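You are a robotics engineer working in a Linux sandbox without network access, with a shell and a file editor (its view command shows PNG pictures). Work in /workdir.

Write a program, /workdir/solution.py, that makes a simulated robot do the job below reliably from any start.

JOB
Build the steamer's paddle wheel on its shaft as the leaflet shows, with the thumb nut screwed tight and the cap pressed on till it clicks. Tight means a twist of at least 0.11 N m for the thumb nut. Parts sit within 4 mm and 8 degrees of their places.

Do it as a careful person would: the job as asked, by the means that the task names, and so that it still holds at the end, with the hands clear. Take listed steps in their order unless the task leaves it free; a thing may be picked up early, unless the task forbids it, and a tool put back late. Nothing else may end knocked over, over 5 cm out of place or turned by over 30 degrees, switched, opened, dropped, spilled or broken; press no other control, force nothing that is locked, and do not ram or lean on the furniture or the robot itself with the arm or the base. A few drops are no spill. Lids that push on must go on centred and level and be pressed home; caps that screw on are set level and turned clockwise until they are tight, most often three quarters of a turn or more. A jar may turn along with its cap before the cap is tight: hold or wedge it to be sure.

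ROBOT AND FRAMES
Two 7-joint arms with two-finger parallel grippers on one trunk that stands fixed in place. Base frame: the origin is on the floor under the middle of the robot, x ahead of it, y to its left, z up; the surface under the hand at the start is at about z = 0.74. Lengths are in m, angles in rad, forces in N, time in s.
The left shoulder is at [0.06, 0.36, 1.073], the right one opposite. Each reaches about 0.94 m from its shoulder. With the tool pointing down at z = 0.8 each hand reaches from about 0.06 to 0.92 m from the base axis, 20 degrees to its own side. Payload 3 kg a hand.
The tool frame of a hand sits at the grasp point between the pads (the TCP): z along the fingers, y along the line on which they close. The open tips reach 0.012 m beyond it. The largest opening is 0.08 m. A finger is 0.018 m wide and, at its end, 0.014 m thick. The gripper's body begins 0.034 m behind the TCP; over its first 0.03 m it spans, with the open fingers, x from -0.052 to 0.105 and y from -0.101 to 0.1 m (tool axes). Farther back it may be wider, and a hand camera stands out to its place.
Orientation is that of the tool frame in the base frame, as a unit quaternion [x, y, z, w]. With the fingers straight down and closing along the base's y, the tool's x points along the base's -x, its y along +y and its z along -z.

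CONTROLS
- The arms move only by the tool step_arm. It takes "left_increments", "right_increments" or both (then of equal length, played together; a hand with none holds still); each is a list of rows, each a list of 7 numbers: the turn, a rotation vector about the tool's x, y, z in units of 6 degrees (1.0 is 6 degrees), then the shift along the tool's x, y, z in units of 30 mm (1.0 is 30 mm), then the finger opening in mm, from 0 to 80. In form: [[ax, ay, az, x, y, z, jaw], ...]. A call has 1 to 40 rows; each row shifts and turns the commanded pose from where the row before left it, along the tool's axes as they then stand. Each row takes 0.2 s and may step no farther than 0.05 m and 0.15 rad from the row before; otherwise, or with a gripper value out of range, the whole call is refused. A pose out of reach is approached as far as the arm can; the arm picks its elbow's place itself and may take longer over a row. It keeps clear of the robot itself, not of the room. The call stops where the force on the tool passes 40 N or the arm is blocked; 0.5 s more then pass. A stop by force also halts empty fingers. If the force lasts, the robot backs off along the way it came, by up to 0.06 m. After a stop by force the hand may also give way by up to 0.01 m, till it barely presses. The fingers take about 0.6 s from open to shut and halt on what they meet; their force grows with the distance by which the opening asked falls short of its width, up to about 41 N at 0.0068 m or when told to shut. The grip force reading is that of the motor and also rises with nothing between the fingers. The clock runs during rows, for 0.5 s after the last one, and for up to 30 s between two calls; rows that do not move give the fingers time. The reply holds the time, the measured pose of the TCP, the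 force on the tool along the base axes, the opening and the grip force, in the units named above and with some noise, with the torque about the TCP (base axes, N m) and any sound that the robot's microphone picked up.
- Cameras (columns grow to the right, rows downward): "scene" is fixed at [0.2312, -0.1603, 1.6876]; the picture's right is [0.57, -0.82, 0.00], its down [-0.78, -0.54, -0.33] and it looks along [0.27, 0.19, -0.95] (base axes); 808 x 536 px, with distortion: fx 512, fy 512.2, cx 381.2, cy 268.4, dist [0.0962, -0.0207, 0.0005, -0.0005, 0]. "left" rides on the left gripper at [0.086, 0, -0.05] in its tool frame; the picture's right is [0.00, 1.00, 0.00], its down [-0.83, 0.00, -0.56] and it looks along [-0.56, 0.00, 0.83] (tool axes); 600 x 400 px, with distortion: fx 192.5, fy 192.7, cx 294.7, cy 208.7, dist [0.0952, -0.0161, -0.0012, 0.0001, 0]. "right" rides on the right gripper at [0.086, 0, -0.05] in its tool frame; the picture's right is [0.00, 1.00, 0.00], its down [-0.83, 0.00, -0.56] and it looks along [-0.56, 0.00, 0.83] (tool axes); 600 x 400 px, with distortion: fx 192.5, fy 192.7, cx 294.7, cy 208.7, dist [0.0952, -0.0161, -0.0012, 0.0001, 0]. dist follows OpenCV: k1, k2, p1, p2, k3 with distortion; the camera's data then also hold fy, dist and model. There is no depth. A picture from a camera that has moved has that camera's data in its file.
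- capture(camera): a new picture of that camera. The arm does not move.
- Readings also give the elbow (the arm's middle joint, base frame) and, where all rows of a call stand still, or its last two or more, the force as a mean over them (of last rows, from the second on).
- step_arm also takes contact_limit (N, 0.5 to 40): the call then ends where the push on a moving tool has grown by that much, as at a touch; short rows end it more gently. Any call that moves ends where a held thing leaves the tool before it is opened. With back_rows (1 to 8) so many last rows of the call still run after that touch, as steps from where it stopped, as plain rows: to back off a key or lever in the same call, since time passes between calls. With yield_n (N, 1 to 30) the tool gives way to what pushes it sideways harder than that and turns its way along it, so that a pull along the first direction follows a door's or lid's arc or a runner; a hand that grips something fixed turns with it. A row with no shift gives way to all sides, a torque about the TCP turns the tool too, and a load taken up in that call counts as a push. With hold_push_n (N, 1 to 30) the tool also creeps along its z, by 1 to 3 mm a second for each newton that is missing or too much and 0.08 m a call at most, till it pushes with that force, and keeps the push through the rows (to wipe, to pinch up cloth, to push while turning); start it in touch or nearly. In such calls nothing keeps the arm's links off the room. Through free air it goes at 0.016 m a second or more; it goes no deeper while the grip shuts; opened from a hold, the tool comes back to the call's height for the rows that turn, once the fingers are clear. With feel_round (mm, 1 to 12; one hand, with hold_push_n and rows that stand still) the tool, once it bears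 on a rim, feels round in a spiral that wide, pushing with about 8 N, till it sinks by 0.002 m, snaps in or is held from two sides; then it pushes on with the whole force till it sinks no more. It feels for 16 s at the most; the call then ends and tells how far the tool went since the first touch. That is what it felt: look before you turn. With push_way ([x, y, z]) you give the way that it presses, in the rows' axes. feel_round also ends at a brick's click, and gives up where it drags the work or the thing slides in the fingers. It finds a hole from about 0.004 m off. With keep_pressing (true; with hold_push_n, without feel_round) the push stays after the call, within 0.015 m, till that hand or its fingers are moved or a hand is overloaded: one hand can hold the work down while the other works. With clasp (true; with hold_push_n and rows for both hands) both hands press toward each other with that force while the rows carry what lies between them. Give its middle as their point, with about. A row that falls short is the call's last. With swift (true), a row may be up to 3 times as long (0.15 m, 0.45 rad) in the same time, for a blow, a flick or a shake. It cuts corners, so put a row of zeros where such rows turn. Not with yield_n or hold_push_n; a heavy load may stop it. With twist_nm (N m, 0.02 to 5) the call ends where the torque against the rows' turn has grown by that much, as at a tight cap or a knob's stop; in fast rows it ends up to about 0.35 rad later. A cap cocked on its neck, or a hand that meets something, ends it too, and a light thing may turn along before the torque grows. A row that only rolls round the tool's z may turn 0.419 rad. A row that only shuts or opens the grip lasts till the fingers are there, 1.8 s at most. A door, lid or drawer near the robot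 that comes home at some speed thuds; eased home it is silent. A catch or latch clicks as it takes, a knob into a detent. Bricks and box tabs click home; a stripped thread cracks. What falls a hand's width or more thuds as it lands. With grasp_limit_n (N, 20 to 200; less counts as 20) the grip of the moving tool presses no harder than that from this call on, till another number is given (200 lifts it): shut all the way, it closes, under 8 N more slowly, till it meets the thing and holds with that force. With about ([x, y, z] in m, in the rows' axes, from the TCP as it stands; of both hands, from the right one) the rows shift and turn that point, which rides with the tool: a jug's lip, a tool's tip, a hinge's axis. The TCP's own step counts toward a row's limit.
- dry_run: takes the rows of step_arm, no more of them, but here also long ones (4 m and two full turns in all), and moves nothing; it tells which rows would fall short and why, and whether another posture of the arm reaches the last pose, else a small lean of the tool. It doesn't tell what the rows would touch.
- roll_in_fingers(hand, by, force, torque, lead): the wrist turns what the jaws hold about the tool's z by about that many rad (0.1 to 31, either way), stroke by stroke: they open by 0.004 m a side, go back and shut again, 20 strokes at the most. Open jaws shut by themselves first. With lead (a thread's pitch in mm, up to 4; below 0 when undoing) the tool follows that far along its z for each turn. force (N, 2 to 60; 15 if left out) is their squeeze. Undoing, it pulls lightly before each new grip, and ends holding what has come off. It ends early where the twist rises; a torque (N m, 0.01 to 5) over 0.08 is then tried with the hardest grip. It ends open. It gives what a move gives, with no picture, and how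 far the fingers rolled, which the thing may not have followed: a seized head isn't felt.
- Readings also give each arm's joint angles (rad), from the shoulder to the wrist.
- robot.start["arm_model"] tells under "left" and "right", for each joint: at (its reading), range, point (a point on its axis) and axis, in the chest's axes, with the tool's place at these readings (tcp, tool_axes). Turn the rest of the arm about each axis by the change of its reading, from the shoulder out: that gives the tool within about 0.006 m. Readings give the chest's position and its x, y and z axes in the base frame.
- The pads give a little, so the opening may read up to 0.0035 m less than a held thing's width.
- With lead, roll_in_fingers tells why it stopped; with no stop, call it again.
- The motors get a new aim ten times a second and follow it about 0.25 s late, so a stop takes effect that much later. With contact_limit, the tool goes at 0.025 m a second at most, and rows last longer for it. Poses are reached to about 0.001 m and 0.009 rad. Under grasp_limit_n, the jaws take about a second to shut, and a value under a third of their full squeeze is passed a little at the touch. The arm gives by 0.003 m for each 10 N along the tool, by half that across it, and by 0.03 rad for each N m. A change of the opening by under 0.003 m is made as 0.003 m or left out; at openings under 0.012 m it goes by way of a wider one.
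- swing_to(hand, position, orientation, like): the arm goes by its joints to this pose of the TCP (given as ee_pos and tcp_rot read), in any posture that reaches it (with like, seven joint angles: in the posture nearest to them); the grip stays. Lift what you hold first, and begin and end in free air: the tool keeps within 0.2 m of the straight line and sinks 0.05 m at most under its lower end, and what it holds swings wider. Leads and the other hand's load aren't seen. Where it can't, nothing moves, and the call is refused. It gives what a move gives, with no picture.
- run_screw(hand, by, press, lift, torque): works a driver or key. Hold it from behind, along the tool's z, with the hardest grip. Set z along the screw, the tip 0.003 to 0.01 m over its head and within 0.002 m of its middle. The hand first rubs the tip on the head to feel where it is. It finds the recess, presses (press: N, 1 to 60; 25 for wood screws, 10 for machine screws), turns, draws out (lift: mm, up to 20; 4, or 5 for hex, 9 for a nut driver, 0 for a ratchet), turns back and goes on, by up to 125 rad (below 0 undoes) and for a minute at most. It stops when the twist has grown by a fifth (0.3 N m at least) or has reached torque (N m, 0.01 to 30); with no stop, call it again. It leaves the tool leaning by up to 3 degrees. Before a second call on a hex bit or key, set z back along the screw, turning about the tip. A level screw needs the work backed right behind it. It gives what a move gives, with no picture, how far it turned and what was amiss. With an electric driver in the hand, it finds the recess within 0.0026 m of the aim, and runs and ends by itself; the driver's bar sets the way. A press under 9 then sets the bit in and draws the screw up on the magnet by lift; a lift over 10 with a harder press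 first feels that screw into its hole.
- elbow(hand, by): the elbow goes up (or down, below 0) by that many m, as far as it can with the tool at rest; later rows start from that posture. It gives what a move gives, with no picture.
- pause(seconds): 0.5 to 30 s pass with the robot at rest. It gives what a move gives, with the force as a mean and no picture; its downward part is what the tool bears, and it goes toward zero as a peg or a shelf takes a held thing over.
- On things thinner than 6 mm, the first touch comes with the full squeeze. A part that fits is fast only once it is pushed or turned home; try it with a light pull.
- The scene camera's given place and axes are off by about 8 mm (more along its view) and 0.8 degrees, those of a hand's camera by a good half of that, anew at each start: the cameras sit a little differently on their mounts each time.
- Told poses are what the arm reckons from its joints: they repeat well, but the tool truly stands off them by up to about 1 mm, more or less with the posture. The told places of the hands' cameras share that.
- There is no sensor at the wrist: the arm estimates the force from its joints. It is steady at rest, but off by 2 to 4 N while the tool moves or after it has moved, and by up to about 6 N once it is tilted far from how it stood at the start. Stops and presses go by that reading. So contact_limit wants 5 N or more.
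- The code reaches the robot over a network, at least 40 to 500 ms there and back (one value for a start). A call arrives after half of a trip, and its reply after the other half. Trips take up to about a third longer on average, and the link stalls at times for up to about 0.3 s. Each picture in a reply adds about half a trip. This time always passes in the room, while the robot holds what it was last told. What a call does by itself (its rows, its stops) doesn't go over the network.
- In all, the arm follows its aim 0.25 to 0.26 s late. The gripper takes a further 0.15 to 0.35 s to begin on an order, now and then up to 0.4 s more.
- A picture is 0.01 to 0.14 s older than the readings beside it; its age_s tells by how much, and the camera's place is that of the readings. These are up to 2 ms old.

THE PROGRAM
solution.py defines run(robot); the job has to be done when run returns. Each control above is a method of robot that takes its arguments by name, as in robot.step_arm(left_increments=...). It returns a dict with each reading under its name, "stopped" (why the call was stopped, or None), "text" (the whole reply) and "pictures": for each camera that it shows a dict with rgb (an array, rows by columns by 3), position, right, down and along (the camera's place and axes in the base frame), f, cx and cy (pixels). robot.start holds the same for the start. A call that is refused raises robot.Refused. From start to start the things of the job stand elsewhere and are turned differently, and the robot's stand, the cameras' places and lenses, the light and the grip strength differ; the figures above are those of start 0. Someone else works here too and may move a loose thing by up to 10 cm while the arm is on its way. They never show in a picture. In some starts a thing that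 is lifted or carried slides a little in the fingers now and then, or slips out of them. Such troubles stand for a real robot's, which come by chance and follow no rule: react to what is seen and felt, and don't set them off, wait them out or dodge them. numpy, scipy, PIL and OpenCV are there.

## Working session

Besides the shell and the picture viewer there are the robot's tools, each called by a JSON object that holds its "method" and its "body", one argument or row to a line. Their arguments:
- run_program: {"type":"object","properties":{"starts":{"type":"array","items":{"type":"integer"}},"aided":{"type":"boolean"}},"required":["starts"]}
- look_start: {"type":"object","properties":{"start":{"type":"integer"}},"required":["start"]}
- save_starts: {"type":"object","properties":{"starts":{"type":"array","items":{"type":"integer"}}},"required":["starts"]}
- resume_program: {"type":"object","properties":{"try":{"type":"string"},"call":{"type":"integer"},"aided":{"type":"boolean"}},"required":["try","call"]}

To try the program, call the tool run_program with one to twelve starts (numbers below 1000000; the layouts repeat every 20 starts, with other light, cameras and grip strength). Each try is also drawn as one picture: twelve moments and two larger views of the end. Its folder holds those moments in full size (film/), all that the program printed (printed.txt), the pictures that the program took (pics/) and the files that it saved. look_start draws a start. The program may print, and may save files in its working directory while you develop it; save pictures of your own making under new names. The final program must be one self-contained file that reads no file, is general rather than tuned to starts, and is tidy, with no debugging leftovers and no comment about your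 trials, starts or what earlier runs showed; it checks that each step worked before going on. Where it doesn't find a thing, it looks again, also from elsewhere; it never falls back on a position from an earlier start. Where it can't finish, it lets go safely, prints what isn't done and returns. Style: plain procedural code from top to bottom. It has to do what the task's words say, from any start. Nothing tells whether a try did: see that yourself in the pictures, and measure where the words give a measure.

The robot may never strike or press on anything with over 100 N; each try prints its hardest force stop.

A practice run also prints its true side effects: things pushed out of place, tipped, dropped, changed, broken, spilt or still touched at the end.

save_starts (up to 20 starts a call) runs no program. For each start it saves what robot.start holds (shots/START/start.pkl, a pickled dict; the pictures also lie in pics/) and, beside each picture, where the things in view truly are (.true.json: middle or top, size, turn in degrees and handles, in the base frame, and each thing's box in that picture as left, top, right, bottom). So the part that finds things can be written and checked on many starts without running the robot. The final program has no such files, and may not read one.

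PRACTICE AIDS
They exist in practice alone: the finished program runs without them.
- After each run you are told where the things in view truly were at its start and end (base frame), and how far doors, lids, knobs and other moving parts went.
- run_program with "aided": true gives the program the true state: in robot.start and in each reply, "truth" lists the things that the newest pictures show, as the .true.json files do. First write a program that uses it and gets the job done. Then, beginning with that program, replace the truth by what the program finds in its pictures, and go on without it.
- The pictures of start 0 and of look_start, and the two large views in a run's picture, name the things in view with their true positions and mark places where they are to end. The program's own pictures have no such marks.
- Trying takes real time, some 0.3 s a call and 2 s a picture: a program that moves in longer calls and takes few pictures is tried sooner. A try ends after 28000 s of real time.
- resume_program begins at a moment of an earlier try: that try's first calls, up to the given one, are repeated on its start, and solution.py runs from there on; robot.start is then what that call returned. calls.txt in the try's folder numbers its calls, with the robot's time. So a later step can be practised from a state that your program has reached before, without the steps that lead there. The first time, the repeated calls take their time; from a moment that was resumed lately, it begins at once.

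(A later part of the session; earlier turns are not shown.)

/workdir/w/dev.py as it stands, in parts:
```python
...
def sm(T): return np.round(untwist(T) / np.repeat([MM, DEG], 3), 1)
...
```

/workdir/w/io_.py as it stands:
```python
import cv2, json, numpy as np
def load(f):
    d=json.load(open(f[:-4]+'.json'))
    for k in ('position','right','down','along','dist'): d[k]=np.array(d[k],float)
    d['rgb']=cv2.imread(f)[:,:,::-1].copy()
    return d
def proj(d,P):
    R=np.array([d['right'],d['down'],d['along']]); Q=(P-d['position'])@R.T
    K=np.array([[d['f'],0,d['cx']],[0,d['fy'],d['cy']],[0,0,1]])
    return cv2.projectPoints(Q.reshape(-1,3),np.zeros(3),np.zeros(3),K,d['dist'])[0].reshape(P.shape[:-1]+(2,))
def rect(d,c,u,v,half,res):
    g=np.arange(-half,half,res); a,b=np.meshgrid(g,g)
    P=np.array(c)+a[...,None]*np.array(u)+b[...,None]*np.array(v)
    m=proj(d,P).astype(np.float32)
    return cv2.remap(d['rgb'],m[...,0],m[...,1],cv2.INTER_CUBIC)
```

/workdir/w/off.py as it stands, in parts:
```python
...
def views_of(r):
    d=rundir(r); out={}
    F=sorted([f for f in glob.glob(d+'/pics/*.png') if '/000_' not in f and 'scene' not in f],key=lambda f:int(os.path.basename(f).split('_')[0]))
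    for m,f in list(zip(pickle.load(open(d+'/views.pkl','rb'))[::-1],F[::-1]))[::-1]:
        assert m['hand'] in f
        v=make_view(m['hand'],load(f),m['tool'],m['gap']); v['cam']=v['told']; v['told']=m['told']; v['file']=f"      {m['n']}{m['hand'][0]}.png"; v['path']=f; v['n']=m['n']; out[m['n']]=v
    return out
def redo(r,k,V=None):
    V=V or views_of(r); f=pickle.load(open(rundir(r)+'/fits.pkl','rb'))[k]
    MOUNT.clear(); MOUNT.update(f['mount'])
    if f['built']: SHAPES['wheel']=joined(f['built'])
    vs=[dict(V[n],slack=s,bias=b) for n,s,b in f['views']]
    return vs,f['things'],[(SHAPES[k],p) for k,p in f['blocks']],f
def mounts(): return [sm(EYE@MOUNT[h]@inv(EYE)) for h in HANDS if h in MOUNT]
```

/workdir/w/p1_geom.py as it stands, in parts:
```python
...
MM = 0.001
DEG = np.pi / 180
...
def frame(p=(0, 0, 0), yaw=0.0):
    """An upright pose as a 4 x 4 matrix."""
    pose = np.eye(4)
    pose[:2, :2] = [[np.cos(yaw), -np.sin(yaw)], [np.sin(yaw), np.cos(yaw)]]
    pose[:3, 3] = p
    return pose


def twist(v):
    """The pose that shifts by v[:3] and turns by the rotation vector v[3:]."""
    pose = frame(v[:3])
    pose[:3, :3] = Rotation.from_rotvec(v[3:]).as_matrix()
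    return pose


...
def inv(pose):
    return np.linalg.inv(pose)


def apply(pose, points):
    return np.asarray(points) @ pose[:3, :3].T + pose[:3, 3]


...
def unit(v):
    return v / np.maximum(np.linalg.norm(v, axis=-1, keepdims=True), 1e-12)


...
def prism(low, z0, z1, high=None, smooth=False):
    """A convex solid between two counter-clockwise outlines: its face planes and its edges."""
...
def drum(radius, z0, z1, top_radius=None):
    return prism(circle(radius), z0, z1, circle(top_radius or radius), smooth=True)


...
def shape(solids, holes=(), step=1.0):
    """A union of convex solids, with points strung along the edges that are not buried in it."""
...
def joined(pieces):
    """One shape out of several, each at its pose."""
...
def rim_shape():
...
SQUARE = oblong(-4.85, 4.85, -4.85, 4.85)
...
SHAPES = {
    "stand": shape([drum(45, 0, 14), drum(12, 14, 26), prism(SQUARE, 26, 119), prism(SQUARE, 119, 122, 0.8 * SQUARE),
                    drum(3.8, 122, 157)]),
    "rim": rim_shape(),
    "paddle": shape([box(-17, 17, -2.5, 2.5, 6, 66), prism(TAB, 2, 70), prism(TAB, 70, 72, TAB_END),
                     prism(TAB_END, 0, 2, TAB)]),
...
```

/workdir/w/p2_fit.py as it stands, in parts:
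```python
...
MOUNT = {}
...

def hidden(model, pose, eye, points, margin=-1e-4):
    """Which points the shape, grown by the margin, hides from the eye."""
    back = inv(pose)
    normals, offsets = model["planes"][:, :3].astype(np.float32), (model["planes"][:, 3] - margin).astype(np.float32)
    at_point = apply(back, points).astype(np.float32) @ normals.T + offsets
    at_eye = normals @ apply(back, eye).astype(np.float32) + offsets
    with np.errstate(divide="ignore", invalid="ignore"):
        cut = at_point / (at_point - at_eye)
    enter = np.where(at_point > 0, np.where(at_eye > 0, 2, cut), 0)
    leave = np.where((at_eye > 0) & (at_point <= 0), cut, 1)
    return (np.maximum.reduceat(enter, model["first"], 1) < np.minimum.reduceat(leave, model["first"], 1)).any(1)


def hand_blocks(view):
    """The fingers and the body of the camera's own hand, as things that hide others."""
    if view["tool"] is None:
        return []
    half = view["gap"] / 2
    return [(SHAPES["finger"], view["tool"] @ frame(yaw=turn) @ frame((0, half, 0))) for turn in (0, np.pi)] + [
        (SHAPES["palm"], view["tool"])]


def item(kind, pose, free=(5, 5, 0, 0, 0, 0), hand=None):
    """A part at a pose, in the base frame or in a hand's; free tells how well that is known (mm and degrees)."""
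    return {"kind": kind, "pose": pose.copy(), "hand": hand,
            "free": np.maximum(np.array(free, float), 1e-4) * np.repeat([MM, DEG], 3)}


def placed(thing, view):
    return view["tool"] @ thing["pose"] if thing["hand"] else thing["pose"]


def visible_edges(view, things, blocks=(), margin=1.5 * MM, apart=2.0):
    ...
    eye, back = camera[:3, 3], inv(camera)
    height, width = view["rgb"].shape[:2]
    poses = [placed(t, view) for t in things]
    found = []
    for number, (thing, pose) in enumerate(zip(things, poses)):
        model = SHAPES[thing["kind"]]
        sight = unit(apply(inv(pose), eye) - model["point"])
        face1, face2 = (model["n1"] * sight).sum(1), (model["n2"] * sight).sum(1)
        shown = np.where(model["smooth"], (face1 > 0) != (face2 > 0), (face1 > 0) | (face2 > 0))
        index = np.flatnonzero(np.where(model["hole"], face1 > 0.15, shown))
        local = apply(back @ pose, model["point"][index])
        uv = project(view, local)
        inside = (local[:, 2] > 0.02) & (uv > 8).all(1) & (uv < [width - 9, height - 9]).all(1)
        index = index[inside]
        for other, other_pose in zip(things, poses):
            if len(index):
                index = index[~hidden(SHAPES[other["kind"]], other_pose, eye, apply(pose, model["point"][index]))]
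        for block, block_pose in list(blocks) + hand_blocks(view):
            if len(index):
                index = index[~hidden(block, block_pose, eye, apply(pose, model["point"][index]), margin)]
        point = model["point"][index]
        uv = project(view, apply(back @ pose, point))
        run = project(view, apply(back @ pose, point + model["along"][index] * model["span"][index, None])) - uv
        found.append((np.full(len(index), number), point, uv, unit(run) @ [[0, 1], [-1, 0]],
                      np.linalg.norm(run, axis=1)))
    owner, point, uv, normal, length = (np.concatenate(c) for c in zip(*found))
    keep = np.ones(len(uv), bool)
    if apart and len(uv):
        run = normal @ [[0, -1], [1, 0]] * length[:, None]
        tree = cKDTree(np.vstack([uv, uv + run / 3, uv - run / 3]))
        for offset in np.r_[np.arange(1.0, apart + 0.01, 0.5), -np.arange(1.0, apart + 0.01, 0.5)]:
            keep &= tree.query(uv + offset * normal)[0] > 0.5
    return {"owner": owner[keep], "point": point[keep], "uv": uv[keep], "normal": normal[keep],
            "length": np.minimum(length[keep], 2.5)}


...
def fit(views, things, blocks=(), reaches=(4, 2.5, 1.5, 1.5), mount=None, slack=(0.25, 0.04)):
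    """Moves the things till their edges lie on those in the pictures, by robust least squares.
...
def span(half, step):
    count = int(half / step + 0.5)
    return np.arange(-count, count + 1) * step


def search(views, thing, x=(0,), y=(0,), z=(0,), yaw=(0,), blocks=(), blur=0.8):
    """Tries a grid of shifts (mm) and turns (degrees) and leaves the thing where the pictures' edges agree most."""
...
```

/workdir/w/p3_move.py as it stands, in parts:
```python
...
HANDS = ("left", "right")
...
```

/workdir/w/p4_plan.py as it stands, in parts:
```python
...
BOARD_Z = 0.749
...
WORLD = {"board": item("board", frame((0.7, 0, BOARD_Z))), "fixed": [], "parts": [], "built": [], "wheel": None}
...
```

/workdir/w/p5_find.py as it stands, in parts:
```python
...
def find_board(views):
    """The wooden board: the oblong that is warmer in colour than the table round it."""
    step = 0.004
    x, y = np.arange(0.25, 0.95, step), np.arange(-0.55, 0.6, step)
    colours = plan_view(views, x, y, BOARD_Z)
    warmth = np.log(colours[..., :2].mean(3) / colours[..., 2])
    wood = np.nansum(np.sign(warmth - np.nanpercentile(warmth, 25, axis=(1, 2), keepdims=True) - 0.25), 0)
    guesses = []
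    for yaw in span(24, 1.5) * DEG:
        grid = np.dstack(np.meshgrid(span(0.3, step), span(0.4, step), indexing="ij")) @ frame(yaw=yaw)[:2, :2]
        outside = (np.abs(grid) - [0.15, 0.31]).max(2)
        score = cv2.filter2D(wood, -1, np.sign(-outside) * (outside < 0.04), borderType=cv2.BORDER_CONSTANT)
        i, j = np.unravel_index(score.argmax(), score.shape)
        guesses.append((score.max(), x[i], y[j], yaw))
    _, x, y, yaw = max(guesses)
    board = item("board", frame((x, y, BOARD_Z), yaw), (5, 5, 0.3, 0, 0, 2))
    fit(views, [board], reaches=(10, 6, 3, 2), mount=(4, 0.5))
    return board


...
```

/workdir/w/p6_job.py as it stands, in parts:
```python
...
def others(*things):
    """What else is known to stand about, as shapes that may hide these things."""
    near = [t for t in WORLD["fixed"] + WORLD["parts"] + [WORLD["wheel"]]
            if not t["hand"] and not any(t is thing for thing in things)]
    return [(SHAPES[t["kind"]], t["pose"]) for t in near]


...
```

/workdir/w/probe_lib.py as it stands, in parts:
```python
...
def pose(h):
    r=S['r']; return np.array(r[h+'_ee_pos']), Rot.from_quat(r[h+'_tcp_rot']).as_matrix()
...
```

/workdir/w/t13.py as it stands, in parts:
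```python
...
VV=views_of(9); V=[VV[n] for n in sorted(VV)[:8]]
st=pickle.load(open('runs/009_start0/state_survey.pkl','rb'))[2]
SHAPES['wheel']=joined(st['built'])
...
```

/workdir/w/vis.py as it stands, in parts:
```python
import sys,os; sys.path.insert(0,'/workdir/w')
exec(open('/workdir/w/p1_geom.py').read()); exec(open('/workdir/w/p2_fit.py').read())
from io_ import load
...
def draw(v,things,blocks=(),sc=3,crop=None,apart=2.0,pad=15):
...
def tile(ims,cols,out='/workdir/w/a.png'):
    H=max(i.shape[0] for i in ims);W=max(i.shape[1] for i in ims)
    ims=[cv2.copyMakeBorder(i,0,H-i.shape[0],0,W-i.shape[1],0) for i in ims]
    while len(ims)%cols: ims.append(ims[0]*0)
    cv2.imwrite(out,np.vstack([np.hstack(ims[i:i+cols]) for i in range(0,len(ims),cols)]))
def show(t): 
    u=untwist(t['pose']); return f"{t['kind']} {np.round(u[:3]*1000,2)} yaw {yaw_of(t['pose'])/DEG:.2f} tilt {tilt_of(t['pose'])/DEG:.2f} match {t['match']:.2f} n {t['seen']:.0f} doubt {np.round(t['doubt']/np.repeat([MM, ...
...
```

View /workdir/w/a.png

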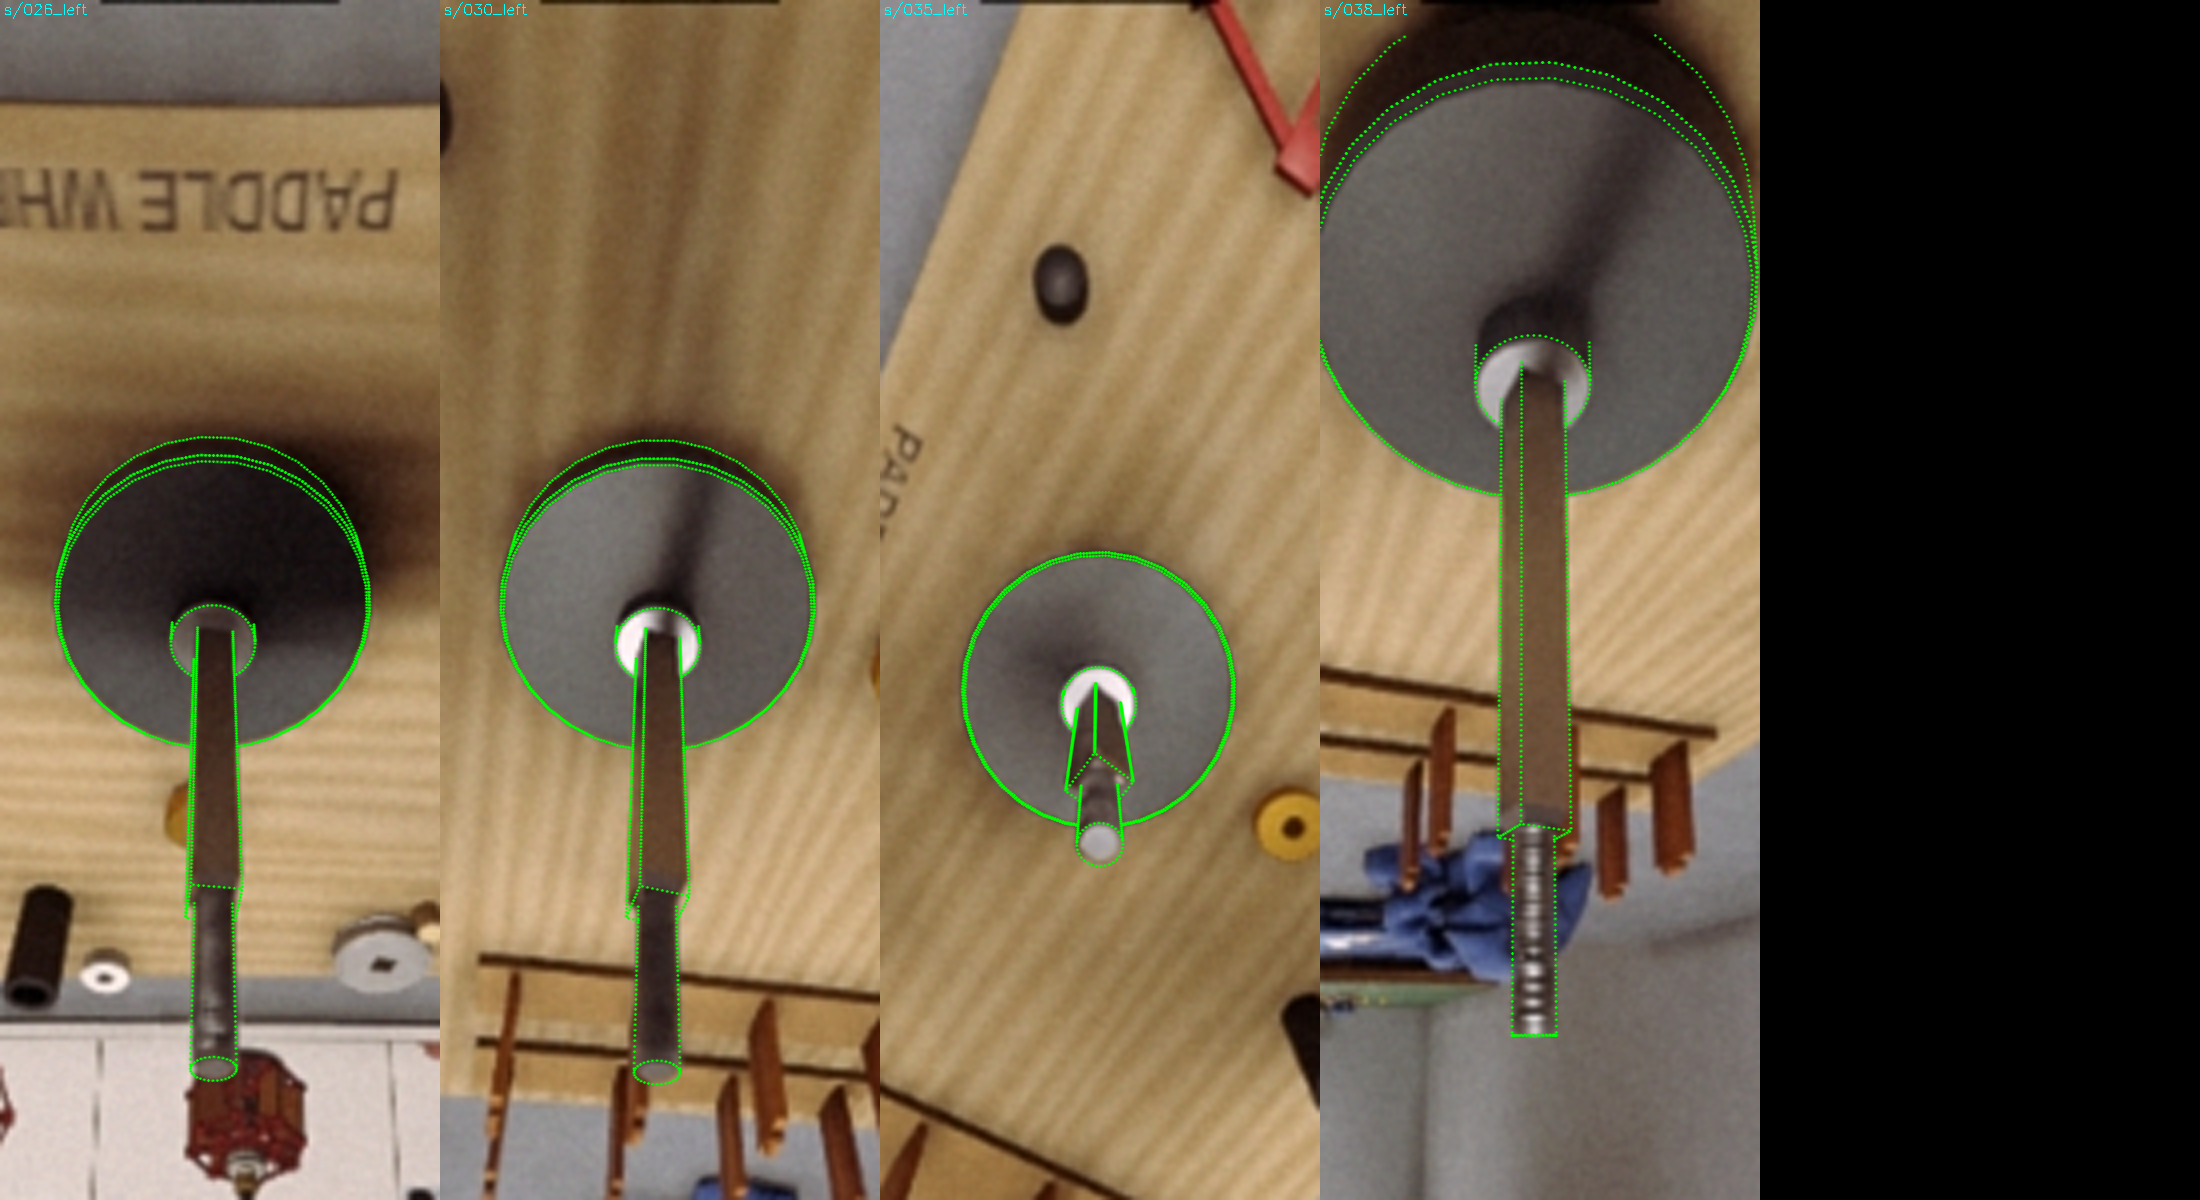

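```bash
cd /workdir; python3 - <<'E'
s=open('w/p1_geom.py').read()
a=s.index('    "stand": shape'); b=s.index('    "rim": rim_shape()')
s=s[:a]+'''    "stand": shape([drum(45, 0, 12.3), drum(45, 12.3, 14, 43.3), drum(12, 14, 26), prism(SQUARE, 26, 119.7),
                    prism(SQUARE, 119.7, 122, 0.78 * SQUARE), drum(3.75, 122, 156.2), drum(3.75, 156.2, 157, 3)]),
'''+s[b:]
open('w/p1_geom.py','w').write(s)
s=open('w/p2_fit.py').read()
a=s.index('def hidden('); b=s.index('def hand_blocks')
s=s[:a]+'''def hidden(model, pose, eye, points, margin=-1e-4):
    """Which points the shape, grown by the margin, hides from the eye."""
    eye, points = apply(inv(pose), eye), apply(inv(pose), points)
    low, high = model["point"].min(0), model["point"].max(0)
    aside = np.linalg.norm(np.cross(unit(points - eye), (low + high) / 2 - eye), axis=1)
    near = aside < np.linalg.norm(high - low) / 2 + 2 * max(margin, 0)
    normals, offsets = model["planes"][:, :3], model["planes"][:, 3] - margin
    at_point = (points[near] @ normals.T + offsets).astype(np.float32)
    at_eye = (normals @ eye + offsets).astype(np.float32)
    with np.errstate(divide="ignore", invalid="ignore"):
        cut = at_point / (at_point - at_eye)
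    enter = np.maximum.reduceat(np.where(at_point > 0, np.where(at_eye > 0, 2, cut), 0), model["first"], 1)
    leave = np.minimum.reduceat(np.where((at_eye > 0) & (at_point <= 0), cut, 1), model["first"], 1)
    near[near] = (enter < leave).any(1)
    return near


'''+s[b:]
s=s.replace('''        shown = np.where(model["smooth"], (face1 > 0) != (face2 > 0), (face1 > 0) | (face2 > 0))
''','''        outline = (face1 > 0) != (face2 > 0)
        shown = np.where(model["smooth"], outline, (face1 > 0) | (face2 > 0))
''')
s=s.replace('''                      np.linalg.norm(run, axis=1)))
    owner, point, uv, normal, length = (''','''                      np.linalg.norm(run, axis=1), (outline | model["hole"])[index]))
    owner, point, uv, normal, length, outline = (''')
s=s.replace('''        tree = cKDTree(np.vstack([uv, uv + run / 3, uv - run / 3]))
        for offset in np.r_[np.arange(1.0, apart + 0.01, 0.5), -np.arange(1.0, apart + 0.01, 0.5)]:
            keep &= tree.query(uv + offset * normal)[0] > 0.5
''','''        for these, rivals in ((outline, outline), (~outline, slice(None))):
            tree = cKDTree(np.vstack([(uv + share * run)[rivals] for share in (-1 / 3, 0, 1 / 3)]))
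            for offset in np.r_[np.arange(1.0, apart + 0.01, 0.5), -np.arange(1.0, apart + 0.01, 0.5)]:
                keep[these] &= tree.query((uv + offset * normal)[these])[0] > 0.5
''')
s=s.replace('''def placed(thing, view):''','''def loosen(thing, *free):
    thing["free"] = np.maximum(np.array(free, float), 1e-4) * np.repeat([MM, DEG], 3)
    return thing


def placed(thing, view):''')
s=s.replace('''    return {"kind": kind, "pose": pose.copy(), "hand": hand,
            "free": np.maximum(np.array(free, float), 1e-4) * np.repeat([MM, DEG], 3)}''','''    return loosen({"kind": kind, "pose": pose.copy(), "hand": hand}, *free)''')
open('w/p2_fit.py','w').write(s)
s=open('w/p5_find.py').read()
s=s.replace('''    fit(views, [board], reaches=(10, 6, 3, 2), mount=(4, 0.5))
    return board''','''    fit(views, [board], reaches=(14, 10, 6), mount=(4, 0.5))
    MOUNT.clear()
    return board''')
s=s.replace('''    fit(views, [board], reaches=(10, 6, 3, 2), mount=(4, 0.5))
    return views''','''    fit(views, [board], reaches=(20, 20, 14, 10, 8, 6, 5, 4, 3, 3, 2), mount=(5, 0.5), slack=(0.4, 0.03))
    return views


def rest_height(kind):
    return BOARD_Z + (2 * MM if kind == "paddle" else 0)


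def calibrate(views):
    """Settles how each camera sits on its hand, from all the things that its views show."""
    for hand in HANDS:
        own = [v for v in views if v["hand"] == hand]
        parts = [p for p in WORLD["parts"] if hand == "left" or p["kind"] != "rim"]
        things = [WORLD["board"], WORLD["wheel"]] + parts
        for reaches in ((4, 3), (2, 2, 1.5)):
            for thing in things:
                thing["pose"][2, 3] = rest_height(thing["kind"])
                loosen(thing, 2, 2, 0.2, 0, 0, 2)
            fit(own, things, others(*things), reaches, mount=(2, 0.3), slack=(0.3, 0.03))''')
open('w/p5_find.py','w').write(s)
s=open('w/p6_job.py').read()
import re
s=re.sub(r'(\w+)\["free"\] = item\([^,]+, \w+\["pose"\], \((.*)\)\)\["free"\]',r'loosen(\1, \2)',s)
open('w/p6_job.py','w').write(s)
E
grep -n loosen w/p6_job.py
cat > w/t15.py <<'E'
from off import *
import copy
VV=views_of(9); V=[VV[n] for n in sorted(VV)[:8]]
WORLD.update(pickle.load(open('runs/009_start0/state_survey.pkl','rb'))[2])
SHAPES['wheel']=joined(WORLD['built'])
t=time.time()
b=WORLD['board']=find_board([dict(v) for v in V[:2]])
fit(V,[b],reaches=(20, 20, 14, 10, 8, 6, 5, 4, 3, 3, 2), mount=(5, 0.5), slack=(0.4, 0.03)); print(show(b),mounts(),time.time()-t)
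calibrate(V); print(mounts(),time.time()-t,np.round(np.std([sm(v['slack']) for v in V],0),2))
for t in [b,WORLD['wheel']]+WORLD['parts']: print(show(t)[:75],np.round(apply(inv(b['pose']),t['pose'][:3,3])*1000,1))
for k in (2,3,5):
    M=dict(MOUNT); vs,T,B,f=redo(9,k,VV); MOUNT.update(M)
    for t in T: 
        if not t['hand']: t['pose'][:3,3]=[.465,.251,.749] if t['kind']=='rim' else [.503,.006,.749]
        else: t['pose'][:3,3]=[0,0,.0234]
        loosen(t,2,2,2,1*bool(t['hand']),1*bool(t['hand']),2); search(vs,t,span(5,1),span(5,1))
    fit(vs,T,B); print(k,[show(t) for t in T])
E
python3 w/t15.py
```

```text
39:    loosen(part, 3, 3, 0.4, 0, 0, 3 * bool(GRIP[kind][2]))
69:    loosen(part, 0.6, 0.6, 0.4, 0.3, 0.3, 1 * bool(GRIP[part["kind"]][2]))
77:    loosen(wheel, 2, 2, 0.4, 0, 0, 2)
109:    loosen(part, 1, 1, 3, 2, 2, 3 * bool(GRIP[kind][2]))
board [521.19  19.6  748.84] yaw -2.95 tilt 0.00 match 0.94 n 5290 doubt [0.19 0.19 0.29 0.   0.   0.06] [array([ 1.47,  1.11, -9.33,  0.25, -0.61,  0.19]), array([-4.88, -2.73,  1.45,  0.4 , -0.11, -0.08])] 0.5536079406738281
[array([-0.58,  1.08, -7.68,  0.3 , -0.34,  0.1 ]), array([-5.83, -3.83,  2.73,  0.14,  0.01,  0.22])] 5.346543550491333 [0.17 0.21 0.18 0.02 0.05 0.02]
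board [522.36  19.71 749.04] yaw -3.29 tilt 0.00 match 1.00 n 2725 doubt [0 [ 0. -0.  0.]
wheel [504.14   7.18 749.34] yaw -45.61 tilt 0.00 match 0.74 n 2542 doubt [ [-17.5 -13.6   0.3]
rim [464.6  250.4  749.17] yaw -92.86 tilt 0.00 match 0.86 n 6453 doubt [0. [-70.9 227.    0.1]
rim [608.35 235.18 749.05] yaw -82.86 tilt 0.00 match 0.90 n 7013 doubt [0. [ 73.5 220.    0. ]
sleeve [515.63 104.45 748.95] yaw 154.44 tilt 0.00 match 0.81 n 356 doubt [ [-11.6  84.2  -0.1]
paddle [ 431.67 -165.42  750.9 ] yaw -93.55 tilt 0.00 match 0.84 n 530 doub [ -79.9 -190.     1.9]
paddle [ 491.74 -168.96  750.96] yaw -93.24 tilt 0.00 match 0.67 n 451 doub [ -19.8 -190.1    1.9]
paddle [ 551.45 -175.98  750.99] yaw -93.02 tilt 0.00 match 0.57 n 543 doub [  40.3 -193.7    2. ]
paddle [ 611.62 -175.8   750.91] yaw -93.44 tilt 0.00 match 0.95 n 539 doub [ 100.3 -190.1    1.9]
paddle [ 427.55 -237.48  750.96] yaw -94.79 tilt 0.00 match 0.84 n 397 doub [ -79.9 -262.2    1.9]
paddle [ 487.45 -241.05  750.96] yaw -93.30 tilt 0.00 match 0.84 n 371 doub [ -19.9 -262.3    1.9]
paddle [ 547.45 -244.44  751.03] yaw -93.13 tilt 0.00 match 0.78 n 463 doub [  40.2 -262.3    2. ]
paddle [ 607.46 -247.81  751.03] yaw -92.41 tilt 0.00 match 0.90 n 625 doub [ 100.3 -262.2    2. ]
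pulley [653.94  50.24 748.94] yaw 119.09 tilt 0.00 match 0.85 n 526 doubt [ [129.6  38.   -0.1]
collar [398.8   73.97 748.99] yaw -34.95 tilt 0.00 match 0.81 n 318 doubt [ [-126.5   47.1   -0. ]
nut [ 614.32 -131.97  749.03] yaw -4.93 tilt 0.00 match 0.85 n 512 doubt [0 [ 100.5 -146.2   -0. ]
cap [583.8  127.21 748.96] yaw -81.03 tilt 0.00 match 0.77 n 247 doubt [0.4 [ 55.2 110.8  -0.1]
2 ['rim [464.48 251.2  749.9 ] yaw -93.31 tilt 0.00 match 0.92 n 3793 doubt [0.03 0.02 0.05 0.   0.   0.02]']
3 ['rim [464.75 251.28 750.14] yaw -93.31 tilt 0.00 match 0.90 n 7291 doubt [0.18 0.18 0.18 0.   0.   0.03]']
5 ['wheel [501.97   3.77 755.  ] yaw -45.72 tilt 0.00 match 0.85 n 879 doubt [0.21 0.25 0.34 0.   0.   0.76]', 'rim [-6.37 -0.31 22.44] yaw 19.21 tilt 178.81 match 0.42 n 6699 doubt [0.18 0.18 0.18 0.04 0.06 0.04]']
```

```bash
cd /workdir; cat >> w/t15.py <<'E'
T[1]['pose']=frame((-0.006,0,.0234))@twist([0,0,0,0,np.pi,0])@frame(yaw=161.3*DEG)
print(search(vs,T[1],span(3,1),span(3,1),span(2,1),span(180,22.5)),search(vs,T[1],span(2,1),span(2,1),span(2,1),span(12,1)))
T[0]['pose']=frame((.503,.006,.749),-45*DEG); loosen(T[0],2,2,.5,0,0,2)
fit(vs,T,B); print([show(t) for t in T])
tile([draw(v,T,B,sc=1.6,crop=(0,0,600,400)) for v in vs],2)
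E
python3 w/t15.py | tail -2
```

```text
0.4485789436226536 0.449637076851366
['wheel [503.41   6.37 750.34] yaw -45.25 tilt 0.00 match 0.65 n 829 doubt [0.22 0.27 0.3  0.   0.   0.84]', 'rim [-6.44 -0.36 22.45] yaw 63.65 tilt 179.92 match 0.85 n 6709 doubt [0.18 0.18 0.17 0.03 0.03 0.03]']
```

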